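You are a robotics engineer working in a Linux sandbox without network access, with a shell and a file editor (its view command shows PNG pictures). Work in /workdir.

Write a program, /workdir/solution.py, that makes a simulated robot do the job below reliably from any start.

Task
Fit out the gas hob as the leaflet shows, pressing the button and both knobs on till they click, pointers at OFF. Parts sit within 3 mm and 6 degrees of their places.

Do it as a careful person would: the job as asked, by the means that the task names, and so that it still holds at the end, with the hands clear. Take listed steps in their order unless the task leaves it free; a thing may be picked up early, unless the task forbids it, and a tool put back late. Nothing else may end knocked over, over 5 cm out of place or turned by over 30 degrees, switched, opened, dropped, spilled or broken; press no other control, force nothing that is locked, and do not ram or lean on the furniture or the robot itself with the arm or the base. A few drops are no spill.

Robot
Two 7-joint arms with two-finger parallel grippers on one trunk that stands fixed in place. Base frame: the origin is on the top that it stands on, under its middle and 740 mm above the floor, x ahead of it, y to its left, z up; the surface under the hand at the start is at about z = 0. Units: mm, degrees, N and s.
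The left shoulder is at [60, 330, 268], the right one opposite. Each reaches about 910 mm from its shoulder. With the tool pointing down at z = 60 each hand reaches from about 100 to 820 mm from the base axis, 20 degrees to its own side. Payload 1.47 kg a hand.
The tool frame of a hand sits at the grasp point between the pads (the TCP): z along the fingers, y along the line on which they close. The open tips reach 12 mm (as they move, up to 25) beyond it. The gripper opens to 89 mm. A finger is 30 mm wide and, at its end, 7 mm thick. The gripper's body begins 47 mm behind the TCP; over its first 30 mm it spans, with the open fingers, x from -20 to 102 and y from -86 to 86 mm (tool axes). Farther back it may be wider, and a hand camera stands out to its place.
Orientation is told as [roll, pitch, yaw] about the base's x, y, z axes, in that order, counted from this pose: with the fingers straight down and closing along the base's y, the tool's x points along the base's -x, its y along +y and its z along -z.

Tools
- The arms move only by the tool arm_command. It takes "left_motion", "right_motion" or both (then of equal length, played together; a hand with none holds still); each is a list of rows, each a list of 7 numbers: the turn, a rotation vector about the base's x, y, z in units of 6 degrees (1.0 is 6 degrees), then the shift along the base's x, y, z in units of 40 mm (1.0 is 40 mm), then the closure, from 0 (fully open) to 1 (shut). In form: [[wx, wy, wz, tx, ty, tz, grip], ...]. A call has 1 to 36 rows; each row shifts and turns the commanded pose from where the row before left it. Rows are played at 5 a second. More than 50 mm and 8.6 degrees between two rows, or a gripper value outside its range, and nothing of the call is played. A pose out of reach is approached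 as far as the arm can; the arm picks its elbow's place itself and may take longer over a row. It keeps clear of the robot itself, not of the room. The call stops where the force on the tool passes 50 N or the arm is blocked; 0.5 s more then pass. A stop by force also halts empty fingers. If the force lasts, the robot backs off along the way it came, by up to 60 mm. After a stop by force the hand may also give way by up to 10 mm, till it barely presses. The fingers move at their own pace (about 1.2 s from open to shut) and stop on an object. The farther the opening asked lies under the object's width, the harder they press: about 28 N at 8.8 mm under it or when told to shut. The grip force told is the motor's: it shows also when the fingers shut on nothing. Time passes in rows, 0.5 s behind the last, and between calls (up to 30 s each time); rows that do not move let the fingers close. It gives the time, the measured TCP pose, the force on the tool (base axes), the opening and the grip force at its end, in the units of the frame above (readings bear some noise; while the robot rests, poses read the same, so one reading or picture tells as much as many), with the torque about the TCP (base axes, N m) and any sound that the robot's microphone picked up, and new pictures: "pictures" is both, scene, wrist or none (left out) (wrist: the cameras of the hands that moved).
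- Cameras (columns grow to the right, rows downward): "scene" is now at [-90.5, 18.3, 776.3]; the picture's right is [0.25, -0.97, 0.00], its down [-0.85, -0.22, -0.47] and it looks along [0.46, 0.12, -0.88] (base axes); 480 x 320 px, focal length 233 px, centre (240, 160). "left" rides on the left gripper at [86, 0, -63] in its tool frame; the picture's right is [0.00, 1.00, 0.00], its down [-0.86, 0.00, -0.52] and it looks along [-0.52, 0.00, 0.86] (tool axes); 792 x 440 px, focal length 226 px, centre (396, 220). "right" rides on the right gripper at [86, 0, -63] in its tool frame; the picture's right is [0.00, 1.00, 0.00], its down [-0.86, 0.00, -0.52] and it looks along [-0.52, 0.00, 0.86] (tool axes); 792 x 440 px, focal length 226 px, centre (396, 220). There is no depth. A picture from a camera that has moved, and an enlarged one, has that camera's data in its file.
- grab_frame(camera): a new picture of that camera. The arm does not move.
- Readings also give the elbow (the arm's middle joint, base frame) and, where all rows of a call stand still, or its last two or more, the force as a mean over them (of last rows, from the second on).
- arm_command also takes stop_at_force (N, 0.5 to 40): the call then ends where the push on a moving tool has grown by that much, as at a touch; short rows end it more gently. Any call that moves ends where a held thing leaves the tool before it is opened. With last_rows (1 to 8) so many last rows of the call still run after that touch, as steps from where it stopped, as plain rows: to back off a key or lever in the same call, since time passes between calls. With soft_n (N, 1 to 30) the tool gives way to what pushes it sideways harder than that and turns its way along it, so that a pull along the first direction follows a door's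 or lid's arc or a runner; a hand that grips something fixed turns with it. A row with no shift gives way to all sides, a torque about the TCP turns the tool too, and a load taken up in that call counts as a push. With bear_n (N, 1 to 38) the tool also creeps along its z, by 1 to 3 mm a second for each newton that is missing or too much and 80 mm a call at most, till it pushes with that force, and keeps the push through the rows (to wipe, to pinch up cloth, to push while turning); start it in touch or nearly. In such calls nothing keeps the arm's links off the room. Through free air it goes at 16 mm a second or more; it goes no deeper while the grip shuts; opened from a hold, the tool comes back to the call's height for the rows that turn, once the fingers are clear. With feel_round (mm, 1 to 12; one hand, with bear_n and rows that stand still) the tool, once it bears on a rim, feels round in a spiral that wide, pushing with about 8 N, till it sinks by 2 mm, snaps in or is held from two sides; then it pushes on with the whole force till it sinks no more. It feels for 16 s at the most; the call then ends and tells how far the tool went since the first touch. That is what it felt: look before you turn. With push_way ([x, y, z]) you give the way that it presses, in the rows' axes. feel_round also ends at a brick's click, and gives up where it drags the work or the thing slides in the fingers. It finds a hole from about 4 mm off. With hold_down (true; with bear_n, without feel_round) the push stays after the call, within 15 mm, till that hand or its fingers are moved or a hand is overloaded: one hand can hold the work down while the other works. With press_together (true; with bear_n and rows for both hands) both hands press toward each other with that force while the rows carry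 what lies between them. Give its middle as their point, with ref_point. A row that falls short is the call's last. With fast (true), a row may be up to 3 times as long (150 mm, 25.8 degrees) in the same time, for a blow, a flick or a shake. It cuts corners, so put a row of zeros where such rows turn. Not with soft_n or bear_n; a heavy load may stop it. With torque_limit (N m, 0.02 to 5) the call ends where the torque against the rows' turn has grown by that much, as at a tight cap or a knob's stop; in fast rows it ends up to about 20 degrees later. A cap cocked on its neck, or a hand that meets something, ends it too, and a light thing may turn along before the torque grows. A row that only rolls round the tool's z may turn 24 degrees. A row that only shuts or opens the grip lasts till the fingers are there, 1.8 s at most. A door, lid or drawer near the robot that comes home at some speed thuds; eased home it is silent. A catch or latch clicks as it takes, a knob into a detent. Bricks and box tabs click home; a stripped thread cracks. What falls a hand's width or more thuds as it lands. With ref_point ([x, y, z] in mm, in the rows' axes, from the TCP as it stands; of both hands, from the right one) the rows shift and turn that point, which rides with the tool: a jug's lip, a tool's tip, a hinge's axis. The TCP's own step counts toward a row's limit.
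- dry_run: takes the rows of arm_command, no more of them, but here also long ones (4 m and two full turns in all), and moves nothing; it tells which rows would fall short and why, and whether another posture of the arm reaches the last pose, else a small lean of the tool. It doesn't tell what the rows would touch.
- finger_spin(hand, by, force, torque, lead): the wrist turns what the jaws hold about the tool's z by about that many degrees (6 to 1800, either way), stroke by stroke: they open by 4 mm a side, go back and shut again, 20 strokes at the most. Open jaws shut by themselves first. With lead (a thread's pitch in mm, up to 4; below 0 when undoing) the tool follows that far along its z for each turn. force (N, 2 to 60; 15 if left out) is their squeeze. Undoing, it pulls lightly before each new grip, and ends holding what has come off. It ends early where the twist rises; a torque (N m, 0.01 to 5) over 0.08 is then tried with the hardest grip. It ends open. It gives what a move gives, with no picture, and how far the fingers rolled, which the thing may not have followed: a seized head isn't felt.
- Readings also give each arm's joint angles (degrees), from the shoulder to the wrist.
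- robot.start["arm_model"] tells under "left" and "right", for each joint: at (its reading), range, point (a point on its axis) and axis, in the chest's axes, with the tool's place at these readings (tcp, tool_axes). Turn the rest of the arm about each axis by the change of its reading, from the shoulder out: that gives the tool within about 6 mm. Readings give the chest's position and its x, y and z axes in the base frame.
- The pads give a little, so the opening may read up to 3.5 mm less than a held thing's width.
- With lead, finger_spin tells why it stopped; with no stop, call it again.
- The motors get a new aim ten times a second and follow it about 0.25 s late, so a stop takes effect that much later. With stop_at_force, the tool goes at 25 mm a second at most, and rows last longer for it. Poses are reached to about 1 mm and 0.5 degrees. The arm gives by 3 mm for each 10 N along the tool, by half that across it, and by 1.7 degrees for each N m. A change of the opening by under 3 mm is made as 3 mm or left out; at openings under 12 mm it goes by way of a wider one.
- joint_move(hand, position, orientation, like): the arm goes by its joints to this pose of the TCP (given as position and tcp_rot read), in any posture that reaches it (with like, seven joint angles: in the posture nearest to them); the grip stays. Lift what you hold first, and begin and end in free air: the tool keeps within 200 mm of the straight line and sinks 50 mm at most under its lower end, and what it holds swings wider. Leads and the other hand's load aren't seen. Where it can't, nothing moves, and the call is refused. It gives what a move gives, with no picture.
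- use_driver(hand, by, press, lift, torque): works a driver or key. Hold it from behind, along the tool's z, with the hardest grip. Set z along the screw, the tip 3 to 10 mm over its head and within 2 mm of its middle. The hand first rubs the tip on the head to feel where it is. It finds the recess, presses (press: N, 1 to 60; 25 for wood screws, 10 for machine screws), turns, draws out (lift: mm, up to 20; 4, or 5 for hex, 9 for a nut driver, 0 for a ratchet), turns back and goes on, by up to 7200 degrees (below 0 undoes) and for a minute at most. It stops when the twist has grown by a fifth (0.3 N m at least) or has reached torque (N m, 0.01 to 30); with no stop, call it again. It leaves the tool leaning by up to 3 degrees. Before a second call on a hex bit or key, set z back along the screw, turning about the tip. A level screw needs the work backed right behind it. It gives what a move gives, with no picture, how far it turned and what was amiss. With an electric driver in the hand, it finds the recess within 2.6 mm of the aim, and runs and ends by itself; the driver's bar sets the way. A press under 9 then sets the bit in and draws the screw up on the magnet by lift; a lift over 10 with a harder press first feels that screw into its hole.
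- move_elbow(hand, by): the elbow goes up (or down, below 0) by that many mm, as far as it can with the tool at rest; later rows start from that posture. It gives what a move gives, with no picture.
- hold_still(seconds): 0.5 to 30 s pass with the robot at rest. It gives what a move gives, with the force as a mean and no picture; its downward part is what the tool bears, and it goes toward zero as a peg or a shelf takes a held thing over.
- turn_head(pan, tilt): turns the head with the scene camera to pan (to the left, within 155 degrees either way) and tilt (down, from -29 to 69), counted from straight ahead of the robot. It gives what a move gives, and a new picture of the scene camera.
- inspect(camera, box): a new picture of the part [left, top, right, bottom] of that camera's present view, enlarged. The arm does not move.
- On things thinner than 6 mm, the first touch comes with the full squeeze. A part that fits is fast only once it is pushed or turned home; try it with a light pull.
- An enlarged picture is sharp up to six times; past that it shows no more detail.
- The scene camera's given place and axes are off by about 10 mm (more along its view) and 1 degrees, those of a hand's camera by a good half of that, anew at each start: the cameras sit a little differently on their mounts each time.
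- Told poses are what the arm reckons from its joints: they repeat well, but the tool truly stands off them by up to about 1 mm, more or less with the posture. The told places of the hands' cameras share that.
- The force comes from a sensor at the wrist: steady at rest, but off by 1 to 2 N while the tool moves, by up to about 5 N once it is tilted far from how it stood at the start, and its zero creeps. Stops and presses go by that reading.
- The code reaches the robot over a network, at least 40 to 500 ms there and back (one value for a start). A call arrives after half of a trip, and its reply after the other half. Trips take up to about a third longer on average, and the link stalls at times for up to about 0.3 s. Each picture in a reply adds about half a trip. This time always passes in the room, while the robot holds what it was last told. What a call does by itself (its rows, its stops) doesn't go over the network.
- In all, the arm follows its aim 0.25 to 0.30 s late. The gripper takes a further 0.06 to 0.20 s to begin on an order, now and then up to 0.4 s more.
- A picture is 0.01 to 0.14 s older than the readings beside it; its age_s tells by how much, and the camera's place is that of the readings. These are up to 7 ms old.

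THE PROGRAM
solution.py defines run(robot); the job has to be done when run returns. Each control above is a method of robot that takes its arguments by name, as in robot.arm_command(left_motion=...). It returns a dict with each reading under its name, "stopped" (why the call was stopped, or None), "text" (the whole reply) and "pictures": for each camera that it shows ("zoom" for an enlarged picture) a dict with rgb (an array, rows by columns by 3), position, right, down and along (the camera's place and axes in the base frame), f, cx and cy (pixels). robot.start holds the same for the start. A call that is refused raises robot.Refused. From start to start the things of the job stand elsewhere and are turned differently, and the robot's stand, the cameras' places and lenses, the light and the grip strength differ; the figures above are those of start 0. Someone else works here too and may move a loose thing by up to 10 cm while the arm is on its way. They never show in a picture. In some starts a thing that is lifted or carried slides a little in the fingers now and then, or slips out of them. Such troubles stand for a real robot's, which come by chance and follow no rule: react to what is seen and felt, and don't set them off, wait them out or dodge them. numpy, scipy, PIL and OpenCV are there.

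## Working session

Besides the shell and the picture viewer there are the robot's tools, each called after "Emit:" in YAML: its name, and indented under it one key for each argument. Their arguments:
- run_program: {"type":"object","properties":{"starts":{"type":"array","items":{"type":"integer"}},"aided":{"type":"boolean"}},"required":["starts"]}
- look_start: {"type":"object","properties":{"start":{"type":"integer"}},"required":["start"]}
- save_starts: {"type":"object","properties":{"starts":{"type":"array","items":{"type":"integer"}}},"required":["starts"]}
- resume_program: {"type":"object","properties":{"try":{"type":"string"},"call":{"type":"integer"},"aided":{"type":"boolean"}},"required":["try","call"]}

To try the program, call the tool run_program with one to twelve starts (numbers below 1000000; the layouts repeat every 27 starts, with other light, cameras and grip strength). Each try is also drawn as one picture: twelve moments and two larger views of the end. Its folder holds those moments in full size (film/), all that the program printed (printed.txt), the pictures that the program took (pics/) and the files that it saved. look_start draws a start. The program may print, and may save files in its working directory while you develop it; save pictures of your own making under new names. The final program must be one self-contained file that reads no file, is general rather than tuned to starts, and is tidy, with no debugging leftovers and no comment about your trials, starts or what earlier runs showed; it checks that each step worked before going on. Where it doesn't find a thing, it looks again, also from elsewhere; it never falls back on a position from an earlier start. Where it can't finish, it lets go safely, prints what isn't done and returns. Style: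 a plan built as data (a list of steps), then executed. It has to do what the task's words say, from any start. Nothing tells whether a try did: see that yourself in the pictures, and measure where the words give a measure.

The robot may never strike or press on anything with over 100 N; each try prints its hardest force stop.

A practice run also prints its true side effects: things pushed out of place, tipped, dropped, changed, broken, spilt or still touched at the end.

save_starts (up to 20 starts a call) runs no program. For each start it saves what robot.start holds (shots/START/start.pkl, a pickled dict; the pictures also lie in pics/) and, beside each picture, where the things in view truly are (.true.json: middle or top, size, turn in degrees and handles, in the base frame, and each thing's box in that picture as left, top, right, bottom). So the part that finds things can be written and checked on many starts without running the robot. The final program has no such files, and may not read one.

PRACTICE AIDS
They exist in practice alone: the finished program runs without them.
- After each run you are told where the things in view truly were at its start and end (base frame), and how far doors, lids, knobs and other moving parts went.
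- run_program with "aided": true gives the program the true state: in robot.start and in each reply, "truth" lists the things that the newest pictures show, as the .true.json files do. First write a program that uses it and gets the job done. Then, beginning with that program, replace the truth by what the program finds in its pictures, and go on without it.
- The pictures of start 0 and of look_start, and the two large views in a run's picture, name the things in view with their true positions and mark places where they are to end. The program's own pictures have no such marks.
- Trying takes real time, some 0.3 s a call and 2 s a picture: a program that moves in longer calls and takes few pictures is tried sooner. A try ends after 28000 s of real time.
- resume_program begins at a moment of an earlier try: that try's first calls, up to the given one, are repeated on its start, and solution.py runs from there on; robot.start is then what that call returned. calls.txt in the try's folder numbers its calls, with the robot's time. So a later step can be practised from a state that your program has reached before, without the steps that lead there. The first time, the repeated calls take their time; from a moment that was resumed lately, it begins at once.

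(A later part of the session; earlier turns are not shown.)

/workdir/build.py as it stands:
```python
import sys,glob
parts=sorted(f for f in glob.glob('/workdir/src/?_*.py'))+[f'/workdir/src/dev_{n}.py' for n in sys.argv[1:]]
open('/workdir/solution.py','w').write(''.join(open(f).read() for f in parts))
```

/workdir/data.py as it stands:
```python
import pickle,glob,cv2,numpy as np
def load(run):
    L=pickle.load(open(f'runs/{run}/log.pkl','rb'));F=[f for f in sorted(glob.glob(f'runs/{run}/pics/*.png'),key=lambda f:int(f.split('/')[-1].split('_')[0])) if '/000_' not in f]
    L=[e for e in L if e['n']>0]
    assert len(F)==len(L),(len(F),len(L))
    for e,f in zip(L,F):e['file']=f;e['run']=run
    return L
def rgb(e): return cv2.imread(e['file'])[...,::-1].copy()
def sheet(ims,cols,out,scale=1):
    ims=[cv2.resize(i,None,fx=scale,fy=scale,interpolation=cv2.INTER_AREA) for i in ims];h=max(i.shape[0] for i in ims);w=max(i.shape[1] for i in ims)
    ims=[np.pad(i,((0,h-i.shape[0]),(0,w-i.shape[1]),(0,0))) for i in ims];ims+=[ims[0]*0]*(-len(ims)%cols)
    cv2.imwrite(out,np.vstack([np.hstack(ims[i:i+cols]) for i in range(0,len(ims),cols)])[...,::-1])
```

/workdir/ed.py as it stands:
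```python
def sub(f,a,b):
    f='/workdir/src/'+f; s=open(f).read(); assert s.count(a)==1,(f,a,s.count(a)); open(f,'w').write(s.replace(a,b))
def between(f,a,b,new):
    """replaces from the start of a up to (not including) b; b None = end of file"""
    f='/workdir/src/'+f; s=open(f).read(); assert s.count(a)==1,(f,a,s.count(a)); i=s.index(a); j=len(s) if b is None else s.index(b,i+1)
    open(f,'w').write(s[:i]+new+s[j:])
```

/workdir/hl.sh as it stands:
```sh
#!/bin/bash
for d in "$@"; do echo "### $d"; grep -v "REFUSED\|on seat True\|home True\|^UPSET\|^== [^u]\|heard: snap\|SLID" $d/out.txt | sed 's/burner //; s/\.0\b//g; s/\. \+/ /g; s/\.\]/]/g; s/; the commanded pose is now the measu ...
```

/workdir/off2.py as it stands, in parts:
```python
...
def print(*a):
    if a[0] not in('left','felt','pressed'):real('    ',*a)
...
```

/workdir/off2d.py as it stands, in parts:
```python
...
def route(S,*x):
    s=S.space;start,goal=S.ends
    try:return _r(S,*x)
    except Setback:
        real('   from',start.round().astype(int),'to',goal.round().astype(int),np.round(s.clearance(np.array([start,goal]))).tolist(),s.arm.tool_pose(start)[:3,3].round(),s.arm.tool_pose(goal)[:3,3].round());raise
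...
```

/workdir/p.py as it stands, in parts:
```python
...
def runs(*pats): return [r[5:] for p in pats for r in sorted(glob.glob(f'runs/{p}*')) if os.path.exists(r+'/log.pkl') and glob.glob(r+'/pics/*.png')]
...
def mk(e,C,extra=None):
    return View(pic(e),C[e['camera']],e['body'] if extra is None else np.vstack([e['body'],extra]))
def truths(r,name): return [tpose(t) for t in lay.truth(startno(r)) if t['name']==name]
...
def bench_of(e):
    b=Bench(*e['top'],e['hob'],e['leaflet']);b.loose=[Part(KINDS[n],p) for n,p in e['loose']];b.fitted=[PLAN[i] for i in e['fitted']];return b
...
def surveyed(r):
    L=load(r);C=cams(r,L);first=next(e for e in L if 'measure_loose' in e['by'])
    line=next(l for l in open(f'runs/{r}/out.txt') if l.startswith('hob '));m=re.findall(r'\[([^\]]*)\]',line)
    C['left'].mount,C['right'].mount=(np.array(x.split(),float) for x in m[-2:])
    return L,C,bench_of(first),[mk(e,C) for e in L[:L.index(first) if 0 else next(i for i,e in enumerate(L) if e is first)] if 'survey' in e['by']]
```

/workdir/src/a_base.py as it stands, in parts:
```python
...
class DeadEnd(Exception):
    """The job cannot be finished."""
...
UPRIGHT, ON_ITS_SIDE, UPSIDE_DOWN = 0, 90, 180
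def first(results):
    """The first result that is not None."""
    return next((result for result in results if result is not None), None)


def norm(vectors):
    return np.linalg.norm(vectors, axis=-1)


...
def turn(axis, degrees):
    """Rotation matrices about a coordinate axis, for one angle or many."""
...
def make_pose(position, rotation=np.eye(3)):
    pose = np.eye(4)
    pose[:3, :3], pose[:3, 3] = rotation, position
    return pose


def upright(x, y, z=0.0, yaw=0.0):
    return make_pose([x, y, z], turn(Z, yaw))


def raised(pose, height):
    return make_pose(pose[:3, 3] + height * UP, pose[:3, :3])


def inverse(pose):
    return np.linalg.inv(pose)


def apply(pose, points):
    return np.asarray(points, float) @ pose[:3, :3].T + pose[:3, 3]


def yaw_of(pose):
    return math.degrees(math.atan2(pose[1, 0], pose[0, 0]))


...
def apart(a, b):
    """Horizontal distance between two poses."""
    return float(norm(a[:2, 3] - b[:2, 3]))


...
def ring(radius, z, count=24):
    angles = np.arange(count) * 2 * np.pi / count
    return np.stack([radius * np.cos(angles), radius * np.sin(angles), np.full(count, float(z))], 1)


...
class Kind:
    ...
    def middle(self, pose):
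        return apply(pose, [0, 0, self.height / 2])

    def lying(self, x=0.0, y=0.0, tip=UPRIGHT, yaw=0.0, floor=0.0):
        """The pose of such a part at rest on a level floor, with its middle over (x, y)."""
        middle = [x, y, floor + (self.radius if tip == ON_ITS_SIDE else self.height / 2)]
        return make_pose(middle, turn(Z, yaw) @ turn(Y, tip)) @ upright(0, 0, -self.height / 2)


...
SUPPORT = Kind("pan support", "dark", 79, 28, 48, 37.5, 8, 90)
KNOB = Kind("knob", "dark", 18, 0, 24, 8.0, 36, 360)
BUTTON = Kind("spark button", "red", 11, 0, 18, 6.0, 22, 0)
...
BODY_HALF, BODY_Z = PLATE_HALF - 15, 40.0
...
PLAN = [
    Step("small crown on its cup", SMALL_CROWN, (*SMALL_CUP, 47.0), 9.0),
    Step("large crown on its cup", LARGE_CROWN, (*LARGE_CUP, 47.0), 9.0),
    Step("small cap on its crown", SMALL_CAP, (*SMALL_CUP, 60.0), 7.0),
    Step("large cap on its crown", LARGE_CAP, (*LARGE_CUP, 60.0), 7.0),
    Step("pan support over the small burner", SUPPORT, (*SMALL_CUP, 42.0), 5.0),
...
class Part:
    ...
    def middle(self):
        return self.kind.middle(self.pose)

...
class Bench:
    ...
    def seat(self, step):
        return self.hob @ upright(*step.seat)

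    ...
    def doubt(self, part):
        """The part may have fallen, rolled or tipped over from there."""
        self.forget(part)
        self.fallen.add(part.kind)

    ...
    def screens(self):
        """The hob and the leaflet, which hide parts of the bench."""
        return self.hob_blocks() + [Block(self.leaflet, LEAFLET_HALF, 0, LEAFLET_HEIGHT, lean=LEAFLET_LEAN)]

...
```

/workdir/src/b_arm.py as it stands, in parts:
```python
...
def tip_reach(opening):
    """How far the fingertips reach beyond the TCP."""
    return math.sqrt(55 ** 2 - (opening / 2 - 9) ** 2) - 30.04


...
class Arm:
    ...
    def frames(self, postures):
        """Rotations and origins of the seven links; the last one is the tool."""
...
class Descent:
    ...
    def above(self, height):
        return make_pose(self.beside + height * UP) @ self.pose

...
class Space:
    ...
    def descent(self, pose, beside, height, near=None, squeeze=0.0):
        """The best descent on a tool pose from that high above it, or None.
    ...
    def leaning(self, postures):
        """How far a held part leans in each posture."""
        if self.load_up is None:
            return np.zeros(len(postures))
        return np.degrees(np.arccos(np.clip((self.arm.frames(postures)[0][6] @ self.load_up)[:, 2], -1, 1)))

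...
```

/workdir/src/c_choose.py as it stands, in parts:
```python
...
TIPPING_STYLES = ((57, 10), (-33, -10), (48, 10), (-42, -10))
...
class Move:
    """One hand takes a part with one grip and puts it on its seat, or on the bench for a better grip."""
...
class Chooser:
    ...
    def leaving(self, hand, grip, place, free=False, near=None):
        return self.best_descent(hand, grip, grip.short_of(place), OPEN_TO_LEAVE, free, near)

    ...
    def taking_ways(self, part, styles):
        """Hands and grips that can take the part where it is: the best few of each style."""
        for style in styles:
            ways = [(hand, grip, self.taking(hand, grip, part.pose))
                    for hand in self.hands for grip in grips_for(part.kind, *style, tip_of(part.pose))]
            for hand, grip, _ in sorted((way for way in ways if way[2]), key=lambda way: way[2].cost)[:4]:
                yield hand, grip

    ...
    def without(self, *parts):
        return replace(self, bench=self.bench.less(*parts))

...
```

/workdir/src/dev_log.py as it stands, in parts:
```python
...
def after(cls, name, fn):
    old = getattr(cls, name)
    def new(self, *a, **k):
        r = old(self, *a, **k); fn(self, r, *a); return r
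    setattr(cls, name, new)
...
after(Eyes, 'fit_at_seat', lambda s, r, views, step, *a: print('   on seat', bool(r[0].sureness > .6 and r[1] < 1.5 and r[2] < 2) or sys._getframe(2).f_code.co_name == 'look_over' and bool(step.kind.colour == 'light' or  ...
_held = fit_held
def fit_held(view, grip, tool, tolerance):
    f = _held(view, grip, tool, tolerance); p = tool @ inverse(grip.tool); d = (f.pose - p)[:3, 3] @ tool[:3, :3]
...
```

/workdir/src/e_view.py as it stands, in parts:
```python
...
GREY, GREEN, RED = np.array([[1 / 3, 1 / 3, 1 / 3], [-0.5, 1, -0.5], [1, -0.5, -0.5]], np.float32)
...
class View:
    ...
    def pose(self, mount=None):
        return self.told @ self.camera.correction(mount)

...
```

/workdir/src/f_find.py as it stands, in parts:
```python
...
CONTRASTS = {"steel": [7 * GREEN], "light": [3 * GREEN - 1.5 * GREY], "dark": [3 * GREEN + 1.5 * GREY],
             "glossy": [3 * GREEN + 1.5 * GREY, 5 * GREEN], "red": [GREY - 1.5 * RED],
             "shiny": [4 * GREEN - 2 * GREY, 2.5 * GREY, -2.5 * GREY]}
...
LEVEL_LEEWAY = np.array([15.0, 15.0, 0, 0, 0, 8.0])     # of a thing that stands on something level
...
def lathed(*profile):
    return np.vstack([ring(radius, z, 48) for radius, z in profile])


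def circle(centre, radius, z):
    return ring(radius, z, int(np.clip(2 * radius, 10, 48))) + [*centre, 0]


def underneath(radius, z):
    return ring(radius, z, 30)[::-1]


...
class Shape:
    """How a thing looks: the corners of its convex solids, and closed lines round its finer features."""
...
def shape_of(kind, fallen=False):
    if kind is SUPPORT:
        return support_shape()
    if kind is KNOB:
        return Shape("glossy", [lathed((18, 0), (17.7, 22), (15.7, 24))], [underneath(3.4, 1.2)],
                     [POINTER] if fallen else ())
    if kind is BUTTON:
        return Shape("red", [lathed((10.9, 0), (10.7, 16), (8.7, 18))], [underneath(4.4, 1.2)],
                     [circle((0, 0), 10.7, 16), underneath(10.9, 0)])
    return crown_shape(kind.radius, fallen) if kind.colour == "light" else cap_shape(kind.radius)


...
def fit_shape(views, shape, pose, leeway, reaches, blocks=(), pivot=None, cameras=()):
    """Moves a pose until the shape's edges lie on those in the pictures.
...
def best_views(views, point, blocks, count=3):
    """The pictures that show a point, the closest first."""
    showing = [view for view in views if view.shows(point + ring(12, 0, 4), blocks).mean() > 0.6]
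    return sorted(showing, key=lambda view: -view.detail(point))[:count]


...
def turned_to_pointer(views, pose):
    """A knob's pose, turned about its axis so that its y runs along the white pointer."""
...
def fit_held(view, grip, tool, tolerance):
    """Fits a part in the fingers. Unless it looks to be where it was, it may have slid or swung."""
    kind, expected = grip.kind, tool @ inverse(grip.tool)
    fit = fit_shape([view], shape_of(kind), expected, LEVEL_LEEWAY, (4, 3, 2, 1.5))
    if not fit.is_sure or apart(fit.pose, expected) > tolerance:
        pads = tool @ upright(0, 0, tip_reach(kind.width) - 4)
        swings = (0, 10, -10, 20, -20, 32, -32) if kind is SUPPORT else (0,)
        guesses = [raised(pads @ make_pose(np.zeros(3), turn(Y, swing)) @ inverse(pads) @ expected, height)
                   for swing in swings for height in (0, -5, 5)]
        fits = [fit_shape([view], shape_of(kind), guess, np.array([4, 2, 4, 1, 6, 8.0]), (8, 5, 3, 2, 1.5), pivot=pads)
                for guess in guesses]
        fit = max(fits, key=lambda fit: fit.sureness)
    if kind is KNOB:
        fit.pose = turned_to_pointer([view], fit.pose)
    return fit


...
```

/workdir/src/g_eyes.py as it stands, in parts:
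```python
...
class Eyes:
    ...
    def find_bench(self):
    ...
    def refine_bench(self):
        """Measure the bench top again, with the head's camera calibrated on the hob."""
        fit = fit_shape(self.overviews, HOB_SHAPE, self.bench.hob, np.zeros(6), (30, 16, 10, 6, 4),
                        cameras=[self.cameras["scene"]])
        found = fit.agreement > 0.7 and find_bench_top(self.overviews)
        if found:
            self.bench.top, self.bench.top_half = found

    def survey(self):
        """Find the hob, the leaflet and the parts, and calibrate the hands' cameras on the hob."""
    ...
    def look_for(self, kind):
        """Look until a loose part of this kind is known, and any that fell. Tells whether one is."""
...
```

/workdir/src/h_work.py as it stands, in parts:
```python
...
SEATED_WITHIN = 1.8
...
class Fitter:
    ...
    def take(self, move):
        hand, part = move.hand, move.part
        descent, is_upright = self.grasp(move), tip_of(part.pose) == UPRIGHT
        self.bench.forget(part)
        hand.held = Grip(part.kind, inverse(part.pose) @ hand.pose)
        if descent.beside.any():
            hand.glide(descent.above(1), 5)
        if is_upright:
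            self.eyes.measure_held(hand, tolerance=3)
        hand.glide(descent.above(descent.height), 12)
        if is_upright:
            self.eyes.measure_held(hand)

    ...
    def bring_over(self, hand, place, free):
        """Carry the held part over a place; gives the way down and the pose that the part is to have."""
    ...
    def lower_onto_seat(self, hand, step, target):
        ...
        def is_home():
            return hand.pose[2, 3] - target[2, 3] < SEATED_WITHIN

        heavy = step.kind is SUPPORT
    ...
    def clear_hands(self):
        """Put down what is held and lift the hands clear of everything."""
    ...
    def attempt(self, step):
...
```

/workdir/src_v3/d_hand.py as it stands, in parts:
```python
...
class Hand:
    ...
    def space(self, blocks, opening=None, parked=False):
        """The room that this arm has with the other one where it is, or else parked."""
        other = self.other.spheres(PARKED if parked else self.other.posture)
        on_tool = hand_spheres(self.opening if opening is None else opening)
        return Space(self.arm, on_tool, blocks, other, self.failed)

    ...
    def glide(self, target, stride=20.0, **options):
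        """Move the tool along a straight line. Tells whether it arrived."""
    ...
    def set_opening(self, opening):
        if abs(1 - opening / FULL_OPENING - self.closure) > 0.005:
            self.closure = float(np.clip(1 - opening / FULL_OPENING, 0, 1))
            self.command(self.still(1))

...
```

View /workdir/v/a.png

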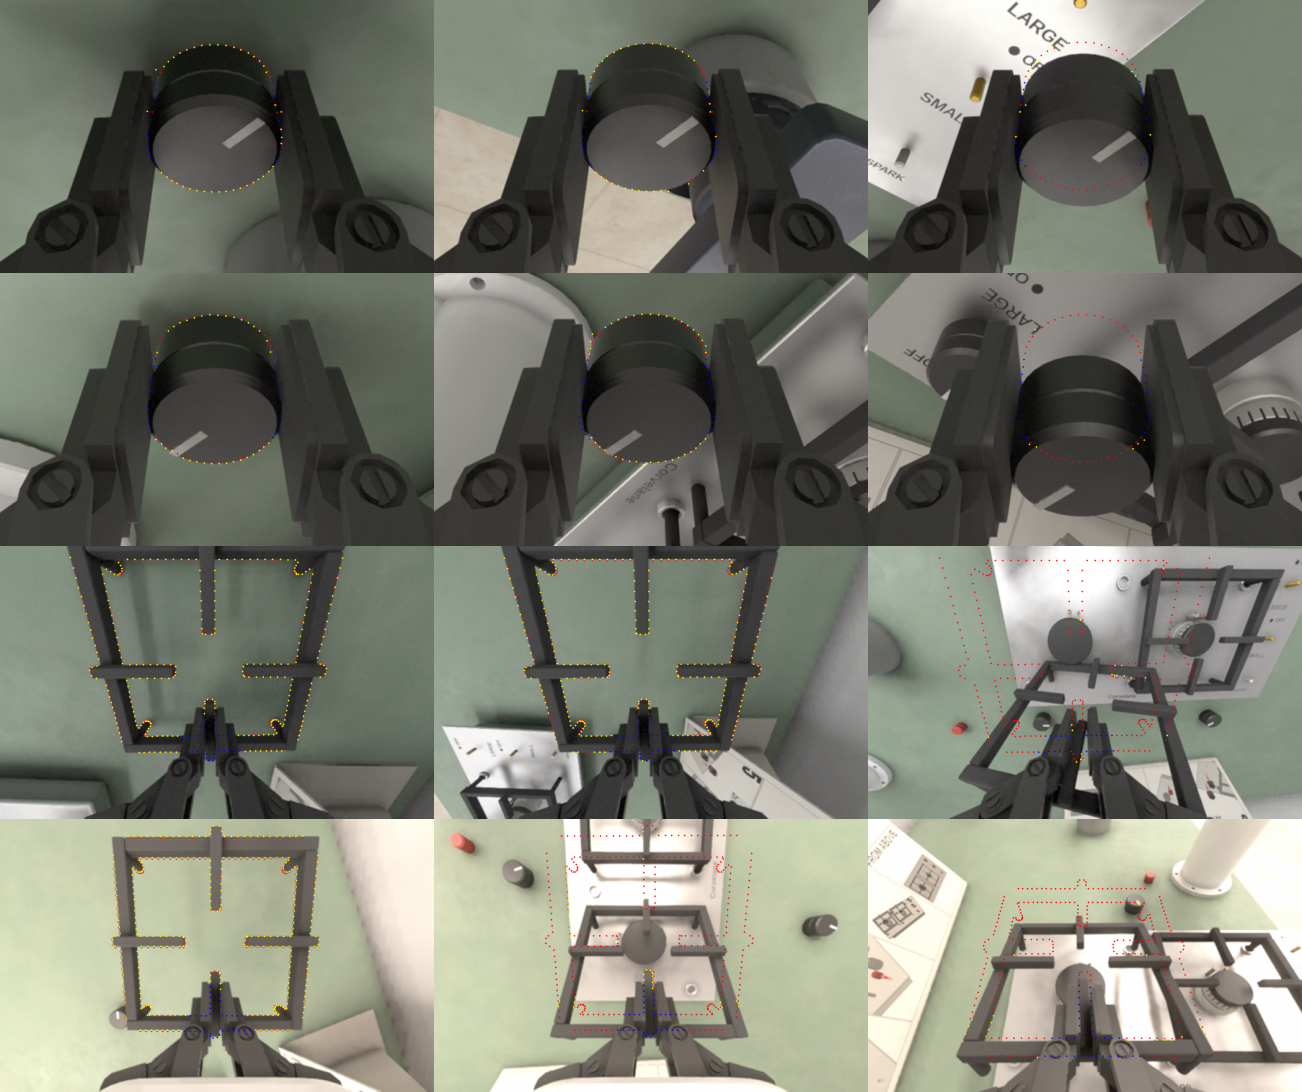

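```bash
cd /workdir && cat > x.py <<'E'
from p import *
import copy
D=[]
for r in runs('027','033'):
    L,C,b0,SV=surveyed(r);T=truths(r,'spark button')[0];grip=None
    D.append(('survey',r,0,best_views(SV,BUTTON.middle(T),b0.screens()),T,(9,6,4,2),b0.screens()))
    for i,e in enumerate(L):
        if e['step']!='spark button':continue
        b=bench_of(e)
        if 'measure_loose' in e['by']:
            grip=None;P=[p for p in b.loose if p.kind is BUTTON]
            if P:D.append(('loose',r,i,[mk(e,C)],P[0].pose,(7,4,2),b.screens()))
        elif 'search' in e['by']:grip=None
        elif 'measure_held' in e['by']:
            grip=e['held'][1] if grip is None else grip;D.append(('held',r,i,[mk(e,C)],e['tool']@inverse(grip),(4,3,2,1.5),()))
        elif 'check_seated' in e['by']:D.append(('seat',r,i,[mk(e,C)],b.seat(PLAN[-1]),(8,5,3,1.5),()))
solid=[lathed((10.9,0),(10.7,16),(8.7,18))]
for cn,con in(('old',[GREY-1.5*RED]),('two',[GREY-1.5*RED,-2.5*RED]),('red',[-2.5*RED])):
  CONTRASTS['red']=con
  for n,rims in(('none',[]),('10.7',[circle((0,0),10.7,16)]),('8.7',[circle((0,0),8.7,18)]),('8.7x36',[ring(8.7,18,36)])):
    sh=Shape('red',solid,[],rims);line=f'{cn} {n:7}'
    for g in('survey','loose','held','seat'):
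        F=[(fit_shape(V,sh,p,LEVEL_LEEWAY,re_,bl),p) for t,r,i,V,p,re_,bl in D if t==g]
        line+=f' | {g} {np.percentile([f.sureness for f,p in F],[0,10,50]).round(2)} d{np.percentile([apart(f.pose,p) for f,p in F],80):.2f}'
    print(line)
E
python3 x.py
```

```text
Traceback (most recent call last):
  File "/workdir/x.py", line 5, in <module>
    L,C,b0,SV=surveyed(r);T=truths(r,'spark button')[0];grip=None
                            ~~~~~~~~~~~~~~~~~~~~~~~~^^^
IndexError: list index out of range
```

```bash
cd /workdir && sed -i "s/T=truths(r,'spark button')\[0\]/T=next(p.pose for e in L for p in bench_of(e).loose if p.kind is BUTTON)/" x.py && python3 x.py
```

```text
old none    | survey [0.91 0.92 0.98] d0.36 | loose [0.97 0.98 1.  ] d1.77 | held [0.47 0.86 1.  ] d0.88 | seat [0.76 0.78 0.83] d1.00
old 10.7    | survey [0.91 0.92 0.98] d0.36 | loose [0.73 0.78 0.88] d1.70 | held [0.55 0.72 0.91] d0.87 | seat [0.35 0.8  0.84] d1.02
old 8.7     | survey [0.91 0.92 0.98] d0.36 | loose [0.79 0.8  0.88] d1.76 | held [0.56 0.82 0.98] d0.88 | seat [0.2  0.72 0.76] d0.95
old 8.7x36  | survey [0.91 0.92 0.98] d0.36 | loose [0.65 0.69 0.8 ] d1.77 | held [0.63 0.78 0.95] d0.88 | seat [0.24 0.66 0.72] d0.89
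two none    | survey [0.93 0.93 0.98] d0.34 | loose [0.86 0.88 1.  ] d1.73 | held [0.47 0.97 1.  ] d0.88 | seat [0.79 0.81 0.93] d0.95
two 10.7    | survey [0.93 0.93 0.98] d0.34 | loose [0.62 0.73 0.84] d1.65 | held [0.57 0.83 0.92] d0.88 | seat [0.35 0.82 0.91] d0.99
two 8.7     | survey [0.93 0.93 0.98] d0.34 | loose [0.71 0.74 0.85] d1.71 | held [0.57 0.91 0.98] d0.89 | seat [0.2  0.76 0.83] d0.89
two 8.7x36  | survey [0.93 0.93 0.98] d0.34 | loose [0.61 0.63 0.8 ] d1.67 | held [0.65 0.87 0.95] d0.89 | seat [0.24 0.72 0.77] d0.84
red none    | survey [0.75 0.76 0.91] d0.38 | loose [0.83 0.88 1.  ] d1.71 | held [0.15 0.87 0.97] d0.83 | seat [0.6  0.71 0.88] d1.00
red 10.7    | survey [0.75 0.76 0.91] d0.38 | loose [0.61 0.73 0.83] d1.65 | held [0.26 0.78 0.9 ] d0.85 | seat [0.27 0.75 0.87] d1.05
red 8.7     | survey [0.75 0.76 0.91] d0.38 | loose [0.68 0.75 0.85] d1.70 | held [0.23 0.86 0.95] d0.84 | seat [0.63 0.67 0.79] d0.97
red 8.7x36  | survey [0.75 0.76 0.91] d0.38 | loose [0.61 0.62 0.79] d1.64 | held [0.46 0.82 0.95] d0.85 | seat [0.24 0.64 0.72] d0.93
```

```bash
cd /workdir && python3 - <<'E'
from ed import *
sub('f_find.py','''"red": [GREY - 1.5 * RED],''','''"red": [GREY - 1.5 * RED, -2.5 * RED],''')
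sub('f_find.py','''                     [circle((0, 0), 10.7, 16), underneath(10.9, 0)])''','''                     [circle((0, 0), 10.7, 16), circle((0, 0), 8.7, 18), underneath(10.9, 0)] if fallen else ())''')
between('f_find.py','''    if not fit.is_sure or apart(fit.pose, expected) > tolerance:''','''    if kind is KNOB:
        fit.pose = turned_to_pointer([view]''','''    stayed = apart(fit.pose, expected) < tolerance
    if not (fit.is_sure and stayed):
        pads = tool @ upright(0, 0, tip_reach(kind.width) - 4)
        swings, sway = ((0, 10, -10, 20, -20, 32, -32), 6.0) if kind is SUPPORT else ((0,), 2.5)
        guesses = [raised(pads @ make_pose(np.zeros(3), turn(Y, swing)) @ inverse(pads) @ expected, height)
                   for swing in swings for height in (0, -5, 5)]
        leeway, reaches = np.array([4, 2, 4, 1, sway, 8]), (8, 5, 3, 2, 1.5)
        slid = max((fit_shape([view], shape_of(kind), guess, leeway, reaches, pivot=pads) for guess in guesses),
                   key=lambda fit: fit.sureness)
        fit = fit if stayed and slid.sureness < fit.sureness + 0.1 else slid
''')
E
python3 ev5.py all 027 033 | grep -v "pan support [ft]" | cut -c1-150 | head -50; python3 ev3.py 029 030 031 033
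```

```text
knob 110 sure pct [0.68 0.75 0.93] first [-0.3 -0.1 -0. ] [0.3 0.4 0. ] later [0.66 0.49 1.98]
large burner cap 54 sure pct [0.71 0.79 0.93] first [-0.2  0.2  0. ] [0.2 0.4 0. ] later [0.51 0.46 0.  ]
large burner crown 60 sure pct [0.65 0.68 0.82] first [-0.3  0.1 -0. ] [0.3 0.2 0. ] later [0.61 0.42 1.  ]
pan support 114 sure pct [0.12 0.69 0.87] first [-0.   0.1 -0. ] [0.2 0.3 0. ] later [4.26 0.85 3.1 ]
small burner cap 57 sure pct [0.73 0.8  0.93] first [-0.2  0.1  0. ] [0.3 0.3 0.1] later [0.63 0.53 0.08]
small burner crown 54 sure pct [0.62 0.66 0.81] first [-0.3 -0.   0. ] [0.2 0.3 0. ] later [0.51 0.48 0.02]
spark button 68 sure pct [0.45 0.95 1.  ] first [-0.3 -0.2  0.1] [0.5 0.8 0.1] later [0.61 0.42 0.32]
027_start1 33 large burner crown fit False [ 1.4 -0.8 -0.8] dt 0.1 sure 0.92
027_start19 99 spark button fit False [ 0.6 -0.1  1.4] dt 0.2 sure 1.00
033_start22 44 large burner crown fit False [ 2.4 -0.1 -1.5] dt 0.1 sure 0.77
033_start22 49 small burner cap take False [-1.2  0.1  0.5] dt 0.1 sure 0.93
033_start23 78 knob fit False [-0.1 -0.3 -1.9] dt 0.0 sure 0.82
033_start23 80 knob fit False [-0.4  0.2  2. ] dt 0.3 sure 0.95
033_start25 23 small burner crown fit False [ 2.2  0.2 -1.2] dt 0.1 sure 0.76
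033_start25 31 large burner crown fit False [ 0.1  0.2 -1. ] dt 0.3 sure 0.69
033_start25 37 small burner cap fit False [1.3 0.5 0.1] dt 0.8 sure 1.00
033_start25 47 large burner cap fit False [ 1.3 -0.  -1.4] dt 0.8 sure 0.94
033_start25 79 knob take False [ 2.2  0.1 -2.4] dt 0.2 sure 0.73
033_start25 80 knob fit False [-1.  -0.1  5.9] dt 0.7 sure 0.91
033_start25 112 spark button take True [0.4 0.  0. ] dt 0.0 sure 0.61
033_start26 33 large burner crown fit False [-0.9  0.4  1.6] dt 0.2 sure 0.65
033_start26 84 knob fit False [0.2 0.4 2.6] dt 0.2 sure 1.00
033_start26 92 spark button take False [ 1.9  0.3 -1. ] dt 0.4 sure 1.00
033_start26 97 spark button fit False [0.3 1.  0.3] dt 0.0 sure 1.00
033_start26 107 spark button take True [-0.7 -3.1  0.2] dt 0.1 sure 0.45
033_start26 108 spark button take False [-0.6 -1.   0. ] dt 0.1 sure 1.00
033_start5 69 knob fit False [-0.4  0.2 -4.9] dt 0.5 sure 1.00
033_start5 78 knob fit False [ -3.5  -0.5 -13.3] dt 0.3 sure 0.84
033_start5 91 knob fit False [-0.4  0.2  3.2] dt 0.1 sure 0.98
033_start6 21 small burner crown fit False [2.9 0.2 6.2] dt 2.2 sure 0.67
033_start6 44 large burner crown fit False [ 1.6 -0.   3.8] dt 0.9 sure 0.81
033_start6 46 large burner crown fit False [-0.5  0.2  1.1] dt 0.4 sure 0.67
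033_start6 93 knob fit False [-0.1 -0.4 -3.9] dt 0.3 sure 0.98
033_start6 102 knob fit False [ 0.1 -0.1  3.1] dt 0.5 sure 0.98
030_start4 64 spark button sure 0.30 sight 1.00 tilt 90 / 0 [  6.  -6. -22.] 0.7s
031_start4 51 small burner cap sure 0.62 sight 1.00 tilt 172 / 172 [-0. -0. -1.] 1.0s
74 cases
```

```bash
cd /workdir && python3 - <<'E'
from ed import *
sub('h_work.py','''            return hand.pose[2, 3] - target[2, 3] < SEATED_WITHIN
''','''            return hand.pose[2, 3] - target[2, 3] < SEATED_WITHIN and apart(hand.pose, target) < 6
''')
E
cat > src/dev_tuck.py <<'E'


# ======== harness: put each round part against the hob's body before it is fitted
def work_through(self, plan):
    self.eyes.find_bench(); self.eyes.survey(); self.eyes.refine_bench(); bench = self.bench
    random = np.random.default_rng(int(bench.hob[0, 3]))
    for index, step in enumerate(plan):
        kind = step.kind; TAG[0] = 'upset ' + kind.name
        if kind is not SUPPORT and index not in (1, 7):
          try:
            self.eyes.look_for(kind); part = next(p for p in bench.loose if p.kind is kind); ch = self.chooser.without(part)
            tip = ON_ITS_SIDE if index > 5 and random.random() < .5 else UPRIGHT
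            def places():
                for _ in range(25):
                    s = random.choice([-1, 1]); r = kind.radius + 1
                    xy, yaw = ((random.uniform(-200, 200), s * (BODY_HALF[1] + r)), 0) if random.random() < .7 else ((s * (BODY_HALF[0] + r), random.uniform(-90, 90)), 90)
                    yield kind.lying(*apply(bench.hob, [*xy, 0])[:2], tip, yaw_of(bench.hob) + yaw + random.choice([90, 270]) + random.uniform(-25, 25))
            got = next(((h, g, p) for h, g in ch.taking_ways(part, TIPPING_STYLES if tip else [(33, 6), (-33, -9), (24, 6)]) for p in places() if ch.leaving(h, g, p, free=True)), None)
            print('== upset', kind.name, tip, got and apply(inverse(bench.hob), kind.middle(got[2])).round(), 'call', self.rig.n)
            if got:
                hand, grip, place = got
                self.take(Move(hand, part, grip))
                d, place = self.bring_over(hand, place, True)
                hand.glide(d.above(1), 5, stop_at_force=5); hand.glide(raised(d.pose, 1), 5, stop_at_force=5)
                load = hand.load; hand.held = None; hand.set_opening(kind.width + 10); hand.glide(d.above(1), 5); bench.doubt(load); self.clear_hands()
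          except Setback as s:
            print('SETBACK', s); self.clear_hands()
        LIMIT[0] = self.rig.n + 260
        for _ in range(20):
            todo = first(s for s in plan[:index + 1] if s not in bench.fitted)
            if todo: self.attempt(todo)
        LIMIT[0] = 1e9
Fitter.work_through = work_through
LIMIT = [1e9]
def limited(s, r, *a):
    if s.rig.n > LIMIT[0]: LIMIT[0] = 1e9; raise DeadEnd('HARNESS LIMIT')
after(Eyes, 'view', limited)
E
python3 build.py log tuck
```

```text
(no output)
```

Emit:
run_program:
  starts: [0,4,10,19]
  aided: true

```text
start 0: the program ran to its end; ended at 861 s after 516 calls; force stops 0; side effects: none; picture: runs/034_start0/film.png
truly, at the start (base frame, mm): gas hob middle [306.0, 206.0, 33.0], turned -89.0 degrees; large burner crown middle [173.0, 491.0, 10.0], turned -77.0 degrees; large burner cap middle [315.0, 646.0, 8.0], turned 74.0 degrees; pan support middle [492.0, 572.0, 24.0], turned 42.0 degrees; small burner crown middle [127.0, -104.0, 10.0], turned 141.0 degrees; small burner cap middle [113.0, -200.0, 8.0], turned -56.0 degrees; pan support middle [399.0, -222.0, 24.0], turned 4.0 degrees; hob knob middle [393.0, -72.0, 12.0], turned 6.0 degrees; spark button middle [234.0, -216.0, 9.0], turned 167.0 degrees; gas hob leaflet middle [661.0, 216.0, 133.0], turned -90.0 degrees
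truly, at the end (base frame, mm): gas hob middle [306.0, 206.0, 33.0], turned -89.0 degrees; large burner cap middle [304.0, 341.0, 68.0], turned 74.0 degrees; pan support middle [307.0, 164.0, 66.0], turned 0.0 degrees; small burner crown middle [308.0, 164.0, 57.0], turned -119.0 degrees; small burner cap middle [308.0, 164.0, 68.0], turned -170.0 degrees; pan support middle [304.0, 341.0, 66.0], turned -89.0 degrees; hob knob middle [306.0, 23.0, 56.0], turned -88.0 degrees; hob knob middle [380.0, 24.0, 56.0], turned -89.0 degrees; spark button middle [234.0, 22.0, 53.0], turned 153.0 degrees

start 4: the program ran to its end; ended at 883 s after 555 calls; force stops 0; side effects: none; picture: runs/034_start4/film.png
truly, at the start (base frame, mm): gas hob middle [385.0, 406.0, 33.0], turned -129.0 degrees; large burner crown middle [430.0, 737.0, 10.0], turned 108.0 degrees; large burner cap middle [548.0, 644.0, 8.0], turned 140.0 degrees; pan support middle [825.0, 486.0, 24.0], turned -115.0 degrees; small burner crown middle [105.0, 203.0, 10.0], turned 154.0 degrees; small burner cap middle [356.0, 70.0, 8.0], turned -89.0 degrees; pan support middle [290.0, -97.0, 24.0], turned 106.0 degrees; hob knob middle [326.0, 625.0, 12.0], turned -37.0 degrees; hob knob middle [167.0, 81.0, 12.0], turned 154.0 degrees; spark button middle [49.0, 94.0, 9.0], turned 2.0 degrees; gas hob leaflet middle [662.0, 196.0, 133.0], turned -130.0 degrees
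truly, at the end (base frame, mm): gas hob middle [384.0, 406.0, 33.0], turned -129.0 degrees; pan support middle [469.0, 511.0, 66.0], turned 141.0 degrees; small burner crown middle [359.0, 373.0, 57.0], turned -42.0 degrees; small burner cap middle [359.0, 374.0, 68.0], turned -137.0 degrees; pan support middle [359.0, 373.0, 66.0], turned -129.0 degrees; hob knob middle [268.0, 264.0, 56.0], turned -129.0 degrees; hob knob middle [326.0, 218.0, 56.0], turned -129.0 degrees; spark button middle [212.0, 310.0, 53.0], turned 23.0 degrees

start 10: the program ran to its end; ended at 1099 s after 608 calls; force stops 0; side effects: none; picture: runs/034_start10/film.png
truly, at the start (base frame, mm): gas hob middle [269.0, 395.0, 33.0], turned -84.0 degrees; large burner crown middle [257.0, 719.0, 10.0], turned -65.0 degrees; large burner cap middle [38.0, 673.0, 8.0], turned -171.0 degrees; pan support middle [427.0, 750.0, 24.0], turned 178.0 degrees; small burner crown middle [114.0, 168.0, 10.0], turned 166.0 degrees; small burner cap middle [201.0, 63.0, 8.0], turned 61.0 degrees; pan support middle [595.0, 79.0, 24.0], turned 55.0 degrees; hob knob middle [97.0, 819.0, 12.0], turned 6.0 degrees; hob knob middle [324.0, 73.0, 12.0], turned -141.0 degrees; spark button middle [394.0, 133.0, 9.0], turned -127.0 degrees; gas hob leaflet middle [531.0, 428.0, 133.0], turned -94.0 degrees
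truly, at the end (base frame, mm): gas hob middle [269.0, 395.0, 33.0], turned -84.0 degrees; large burner crown middle [255.0, 530.0, 57.0], turned -99.0 degrees; pan support middle [256.0, 529.0, 66.0], turned -174.0 degrees; small burner crown middle [273.0, 353.0, 57.0], turned -69.0 degrees; small burner cap middle [273.0, 353.0, 68.0], turned -12.0 degrees; pan support middle [273.0, 353.0, 66.0], turned 96.0 degrees; hob knob middle [361.0, 221.0, 56.0], turned -83.0 degrees; hob knob middle [287.0, 213.0, 56.0], turned -83.0 degrees; spark button middle [215.0, 205.0, 53.0], turned -103.0 degrees; gas hob leaflet middle [531.0, 428.0, 133.0], turned -94.0 degrees

start 19: the program ran to its end; ended at 925 s after 565 calls; force stops 0; side effects: none; picture: runs/034_start19/film.png
truly, at the start (base frame, mm): gas hob middle [379.0, 338.0, 33.0], turned 132.0 degrees; large burner crown middle [537.0, 701.0, 10.0], turned -102.0 degrees; large burner cap middle [640.0, 449.0, 8.0], turned 126.0 degrees; pan support middle [835.0, 439.0, 24.0], turned -134.0 degrees; small burner crown middle [167.0, 53.0, 10.0], turned 23.0 degrees; small burner cap middle [134.0, 240.0, 8.0], turned 59.0 degrees; pan support middle [289.0, -74.0, 24.0], turned 93.0 degrees; hob knob middle [526.0, 483.0, 12.0], turned 72.0 degrees; hob knob middle [176.0, 170.0, 12.0], turned 14.0 degrees; gas hob leaflet middle [678.0, 103.0, 133.0], turned -146.0 degrees
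truly, at the end (base frame, mm): gas hob middle [379.0, 338.0, 33.0], turned 132.0 degrees; large burner crown middle [471.0, 238.0, 57.0], turned -137.0 degrees; large burner cap middle [470.0, 238.0, 68.0], turned -82.0 degrees; pan support middle [471.0, 238.0, 66.0], turned -47.0 degrees; small burner crown middle [352.0, 370.0, 57.0], turned -18.0 degrees; small burner cap middle [352.0, 370.0, 68.0], turned 134.0 degrees; pan support middle [352.0, 369.0, 66.0], turned 133.0 degrees; hob knob middle [203.0, 425.0, 56.0], turned 133.0 degrees; hob knob middle [257.0, 474.0, 56.0], turned 133.0 degrees; spark button middle [311.0, 523.0, 53.0], turned 54.0 degrees
```

```bash
cd /workdir && W=150 N=45 ./hl.sh runs/034_start* | grep -v "^ scout.*->"
```

```text
### runs/034_start0
hob [305.8 206.3] -89.2 leaflet [663 216.5] parts 9 [-1.6 -1 1.5 -0.2 0.4 0.6] [-0.6 1.5 6.9 0 0.5 0.3]
== upset small crown 0 [173 124 10] call 53
SETBACK the small crown cannot be put there with this grip
 move left 0 [ 178 -115 10] 
 move left 0 [173 491 10] 
== upset small cap 0 [-239 24 8] call 131
 close [327 446] pic 46 3 -> [326 446 8] t2 0.65 ((326, 447, 8), 0) 2s
 move left 1 [326 446 8] TILT 2
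small cap on its crown: the small cap does not sit well in the fingers
 move left 0 [299 519 8] 
 on seat False small cap 1.6 mm 0 deg 0.96 1.00 pic 57
== upset large cap 0 [-246 -4 8] call 212
 close [298 453] pic 67 3 -> [298 453 8] t0 0.78 ((298, 453, 8), 0) 3s
 move left 0 [298 453 8] 
large cap on its crown: the large cap does not sit well in the fingers
 move left 0 [262 553 8] 
 move left 0 [491 573 24] 
 move left 0 [ 397 -220 24] 
== upset knob 90 [234 -45 18] call 339
 close [261 -37] pic 104 3 -> [261 -37 18] t90 0.96 ((261, -37, 18), 90) 1s
 move left 0 [393 -71 12] 
 405 673.1 arm_command left [380.6, 23.8, 93.3] [-0.2, -0.2, 135.6] w 0 stopped in row 21 (left hand): touch; 
 move left 57 [261 -37 18] (array([ 248., -113]), 0) TILT 90
 close [ 246 -115] pic 119 3 -> [ 246 -115 12] t0 0.90 ((246, -115, 12), 0) 0s
 move left 0 [ 246 -115 12] 
 458 775.8 arm_command left [306, 23.6, 78.1] [-0.4, -0.1, 136.6] w 36 the left went: [-0.8, 1, -8.9] sank
== upset spark button 90 [226 6 11] call 468
SETBACK the spark button cannot be put there with this grip
 move left 0 [ 217 -219 9] 
 507 849.3 arm_command left [234.4, 22.5, 76.8] [0.3, 0.2, 120.8] w 22 the left went: [-0.4, 0.8, -5.7] sank
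The hob is fitted out.
real s 1167 cpu 102
### runs/034_start10
hob [269.4 394.5] -83.8 leaflet [531.6 428.6] parts 9 [-3.9 5.1 8.4 0.6 0.5 -0.6] [-4.2 3.9 -7.7 -0.4 -0.7 0.2]
== upset small crown 0 [239 -51 10] call 54
 close [243 151] pic 26 3 -> [243 151 11] t1 0.73 ((243, 151, 10), 0) 3s
 move right 11 [243 151 11] (array([269., -15]), 0) 
 113 233.3 joint_move right [258, 70.9, 124.3] [0.6, 10.5, -98.1] w 17.3 stopped (right hand): the held thing left the tool
small crown on its cup: the small crown slipped out of the fingers
 close [230 37] pic 36 3 -> [230 37 17] t160 0.89 ((230, 37, 16), 163) 1s
 move right 37 [230 37 17] (array([277., -10]), 90) TILT 160
 close [268 -16] pic 42 3 -> [268 -16 23] t90 0.82 ((268, -15, 22), 90) 1s
 move left 57 [268 -16 23] (array([272., -50]), 0) TILT 90
 move left 0 [272 -50 10] 
 move left 0 [257 719 10] 
== upset small cap 0 [238 37 8] call 225
 close [332 161] pic 68 3 -> [332 161 8] t0 0.93 ((331, 161, 8), 0) 2s
 move right 12 [332 161 8] (array([228., 51]), 0) 
 move right 0 [228 51 8] 
 295 593.4 arm_command right [228.2, 51.8, 95.9] [0.2, 0.1, -105] w 28 stopped in row 6 (right hand): the held thing left the tool
small cap on its crown: the small cap slipped out of the fingers
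 close [243 46] pic 81 3 -> [243 46 8] t0 0.90 ((243, 46, 8), 0) 1s
 move right 0 [243 46 8] 
== upset large cap 0 [246 30 8] call 334
 close [327 136] pic 99 3 -> [327 136 8] t0 0.85 ((327, 136, 8), 0) 1s
 move left 0 [327 136 8] 
large cap on its crown: the large cap does not sit well in the fingers
 389 758.3 arm_command left [327.2, 136.9, 128.2] [0, 0.1, -74.8] w 39.2 stopped in row 5 (left hand): the held thing left the tool
the large cap slipped out of the fingers
 close [244 130] pic 108 3 -> [244 130 8] t0 0.89 ((244, 130, 8), 0) 1s
 move left 0 [244 130 8] 
 move left 0 [595 78 24] 
 move left 0 [426 751 24] 
 on seat False pan support 1.7 mm 0.1 deg 0.73 0.84 pic 132
== upset knob 0 None call 482
 move left 0 [ 96 818 12] 
 505 937.3 arm_command left [360.4, 220.1, 77.4] [-0.2, -0.2, 171.8] w 35.5 the left went: [-0.7, -0.7, 0.1] sank
 513 952.1 arm_command left [361.6, 220, 93.6] [-0.2, -0.2, 171.8] w 0 stopped in row 18 (left hand): touch; 
 move left 0 [325 72 12] 
 538 989.3 arm_command left [286.2, 212.1, 77.8] [-0.4, 0.1, 171.3] w 35.5 the left went: [-0.8, -0.6, 0.2] sank
== upset spark button 90 [227 -84 11] call 548
### runs/034_start19
hob [380 338.9] 132.3 leaflet [678.8 102.4] parts 9 [-6.5 0.6 -4.1 0.1 -0.4 0.2] [-5.1 -2.7 2.7 -0.2 -0.1 -0.2]
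== upset small crown 0 [ 53 124 10] call 49
SETBACK the small crown cannot be put there with this grip
 move left 0 [213 83 10] 
 94 165.7 arm_command left [215.2, 83.3, 122.3] [-0.1, 0.2, 120.2] w 30 stopped in row 8 (left hand): the held thing left the tool
small crown on its cup: the small crown slipped out of the fingers
 close [155 62] pic 27 3 -> [156 62 9] t180 0.86 1s
 move right 57 [156 62 9] (array([218., 92]), 90) TILT 180
 close [212 84] pic 36 3 -> [212 85 23] t90 0.78 ((212, 85, 23), 90) 1s
 move left -33 [212 85 23] (array([213., 83]), 0) TILT 90
 close [214 84] pic 42 3 -> [214 84 10] t0 0.83 ((213, 84, 10), 0) 1s
 move left 0 [214 84 10] 
 move left 0 [539 701 10] 
 on seat False large crown 1.6 mm 0 deg 0.75 1.00 pic 58
== upset small cap 0 [239 -89 8] call 234
 close [281 579] pic 68 3 -> [281 579 8] t0 0.86 ((281, 579, 8), 0) 2s
 move left 0 [281 579 8] 
small cap on its crown: the small cap needs another grip
 move left 0 [281 579 8] 
== upset large cap 0 [245 83 8] call 299
 close [152 465] pic 88 3 -> [152 465 8] t0 0.84 ((152, 464, 8), 0) 2s
 move left 0 [152 465 8] 
 move left 0 [289 -74 24] 
 move left 12 [835 439 24] 
 407 686.4 arm_command left [802.3, 404.6, 112] [0.2, 12.1, -134] w 0 stopped in row 5 (left hand): the held thing left the tool
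pan support over the large burner: the pan support slipped out of the fingers
 close [833 438] pic 111 2 -> [833 437 23] t0 0.72 ((832, 438, 24), 0) 1s
 move left 12 [833 437 23] 
== upset knob 90 None call 441
 move left 0 [527 483 12] 
 470 786.5 arm_command left [202.7, 423.8, 77] [0.2, 0.5, -1.9] w 35.6 the left went: [0.8, -1.1, 0.1] sank
 on seat False knob 1.6 mm 0.3 deg 0.85 1.00 pic 127
 move left 0 [176 169 12] 
 517 854.1 arm_command left [256.7, 473.8, 78] [-0.1, 0.2, -149.3] w 35.2 the left went: [-0.8, -0.3, -8.7] sank
== upset spark button 0 None call 527
 move left 0 [ 35 176 9] 
The hob is fitted out.
real s 1285 cpu 153
### runs/034_start4
hob [384.5 405.5] -128.5 leaflet [662.3 195 ] parts 9 [-1.1 -7.4 13.2 -0.6 -0.1 0.5] [-2.6 0 -5.3 -0 0.8 -0.1]
== upset small crown 0 [239 75 10] call 56
SETBACK the small crown cannot be put there with this grip
 move left 0 [110 150 10] 
 move left 0 [429 737 10] 
 150 240 arm_command left [467.7, 510.6, 78.6] [-0.4, -1.1, 168.3] w 58.1 the left went: [-0.9, -0.9, -5.8] sank
== upset small cap 0 [239 90 8] call 153
 close [303 160] pic 46 3 -> [303 160 8] t0 0.93 ((303, 161, 8), 0) 2s
 move left 0 [303 160 8] 
== upset large cap 0 [128 131 8] call 230
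 close [408 222] pic 64 3 -> [408 222 8] t0 0.76 ((408, 222, 8), 0) 3s
 move left 0 [408 222 8] 
large cap on its crown: the large cap does not sit well in the fingers
 move left 0 [288 88 8] 
 move left 0 [291 -96 24] 
 move left 12 [823 486 24] 
== upset knob 90 [-234 -44 18] call 359
 close [499 624] pic 101 3 -> [499 624 18] t90 0.91 ((499, 624, 18), 90) 1s
 move left 0 [166 82 12] 
 414 656.2 arm_command left [325, 218.5, 77.4] [0, 0.2, 171.2] w 35.9 the left went: [-0.8, -0.3, -8.7] sank
 422 669.9 arm_command left [327.5, 218.6, 93.8] [0, -0.1, 171.2] w 0 stopped in row 18 (left hand): touch; 
 move left -33 [499 624 18] (array([568., 679]), 0) TILT 90
 close [566 679] pic 116 3 -> [566 679 12] t0 0.88 ((567, 679, 12), 0) 0s
 move left 0 [566 679 12] 
 477 761.5 arm_command left [267, 265.2, 77.1] [0, -0.4, 156] w 35.5 the left went: [-2.1, 0.7, -9.8] sank
 485 775.5 arm_command left [269.2, 264, 93.9] [0, -0.3, 156] w 0 stopped in row 18 (left hand): touch; 
== upset spark button 90 [226 -40 11] call 489
SETBACK the spark button cannot be put there with this grip
 move left 0 [110 150 9] 
 546 871.6 arm_command left [212.7, 309, 76.2] [0.5, -0.2, 51.4] w 21.8 the left went: [-0.2, 0.3, -5.8] sank
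The hob is fitted out.
real s 1217 cpu 97
```

```bash
cd /workdir && python3 - <<'E'
from ed import *
sub('h_work.py','''            hand.glide(descent.above(1), 5)
        if is_upright:
''','''            hand.glide(descent.above(1), 5)
        elif is_upright:
''')
s=open('src/dev_log.py').read()
s=s.replace("_held = fit_held\n",'''def carried(s, route, *a):
    hand = sys._getframe(2).f_locals['self']; b = hand.rig.bench
    if hand.held:
        Q = np.vstack([np.linspace(p, q, 20) for p, q in zip(route, route[1:])]); P = s.space.arm.frames(Q)[1][6]
        edge = (b.top_half - np.abs(apply(inverse(b.top), P)[:, :2])).min(1); lean = s.space.leaning(Q).max()
        if edge.min() < min(edge[0], edge[-1], 100) - 15 or P[:, 2].max() > 200 or lean > 20: print('   CARRY edge', edge.min().round(), 'z', P[:, 2].max().round(), 'lean', round(lean), 'len', norm(np.diff(P, axis=0)).sum().round(), 'of', norm(P[0] - P[-1]).round(), 'legs', len(route) - 1)
after(RouteSearch, 'run', carried)
_held = fit_held
''')
open('src/dev_log.py','w').write(s)
E
sed -n 72,84p runs/033_start24/calls.txt | cut -c1-260; grep -h "slipped" -B1 runs/02[127]*/out.txt runs/033*/out.txt runs/034*/out.txt | grep -v "^--" | cut -c1-95 | paste - - | awk '{print $3,$4,$5,$6,$7,"|",$(NF-8),$(NF-7),$(NF-6),$(NF-5)}'
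```

```text
72 138.4 s joint_move
73 140.0 s joint_move
74 141.4 s joint_move
75 143.5 s joint_move
76 146.6 s joint_move
77 149.2 s joint_move
78 151.9 s joint_move
79 153.7 s joint_move
80 155.6 s joint_move
81 158.6 s arm_command
82 160.3 s joint_move
83 161.9 s joint_move
84 162.2 s inspect
arm_command left [630.6, 465.6, 105.6] | burner: the pan support
arm_command left [318.7, 636.4, 95.3] | the large burner crown
arm_command left [214.0, 491.0, 84.9] | the large burner cap
arm_command left [203.1, 552.6, 130.1] | at OFF: the knob
arm_command left [349.7, 591.4, 113.2] | burner: the pan support
arm_command left [190.3, 560.1, 103.2] | the large burner cap
on its cup: the small | the small burner crown
joint_move left [529.0, 352.7, 120.9] | the small burner cap
arm_command right [615.3, -228.6, 121.4] | burner: the pan support
joint_move left [375.3, 638.1, 320.1] | at OFF: the knob
arm_command left [414.7, 687.3, 140.0] | at OFF: the knob
arm_command left [461.7, 801.2, 123.8] | at OFF: the knob
arm_command right [145.0, 232.2, 85.4] | the small burner cap
arm_command left [181.3, -77.7, 120.1] | the large burner crown
joint_move left [475.9, -129.6, 198.9] | burner: the pan support
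arm_command left [534.0, -125.1, 118.6] | burner: the pan support
joint_move left [426.9, 466.6, 217.1] | the small burner crown
arm_command left [334.1, 414.6, 112.1] | the large burner crown
joint_move right [258.0, 70.9, 124.3] | the small burner crown
arm_command right [228.2, 51.8, 95.9] | the small burner cap
arm_command left [327.2, 136.9, 128.2] | the large burner cap
arm_command left [215.2, 83.3, 122.3] | the small burner crown
arm_command left [802.3, 404.6, 112.0] | burner: the pan support
```

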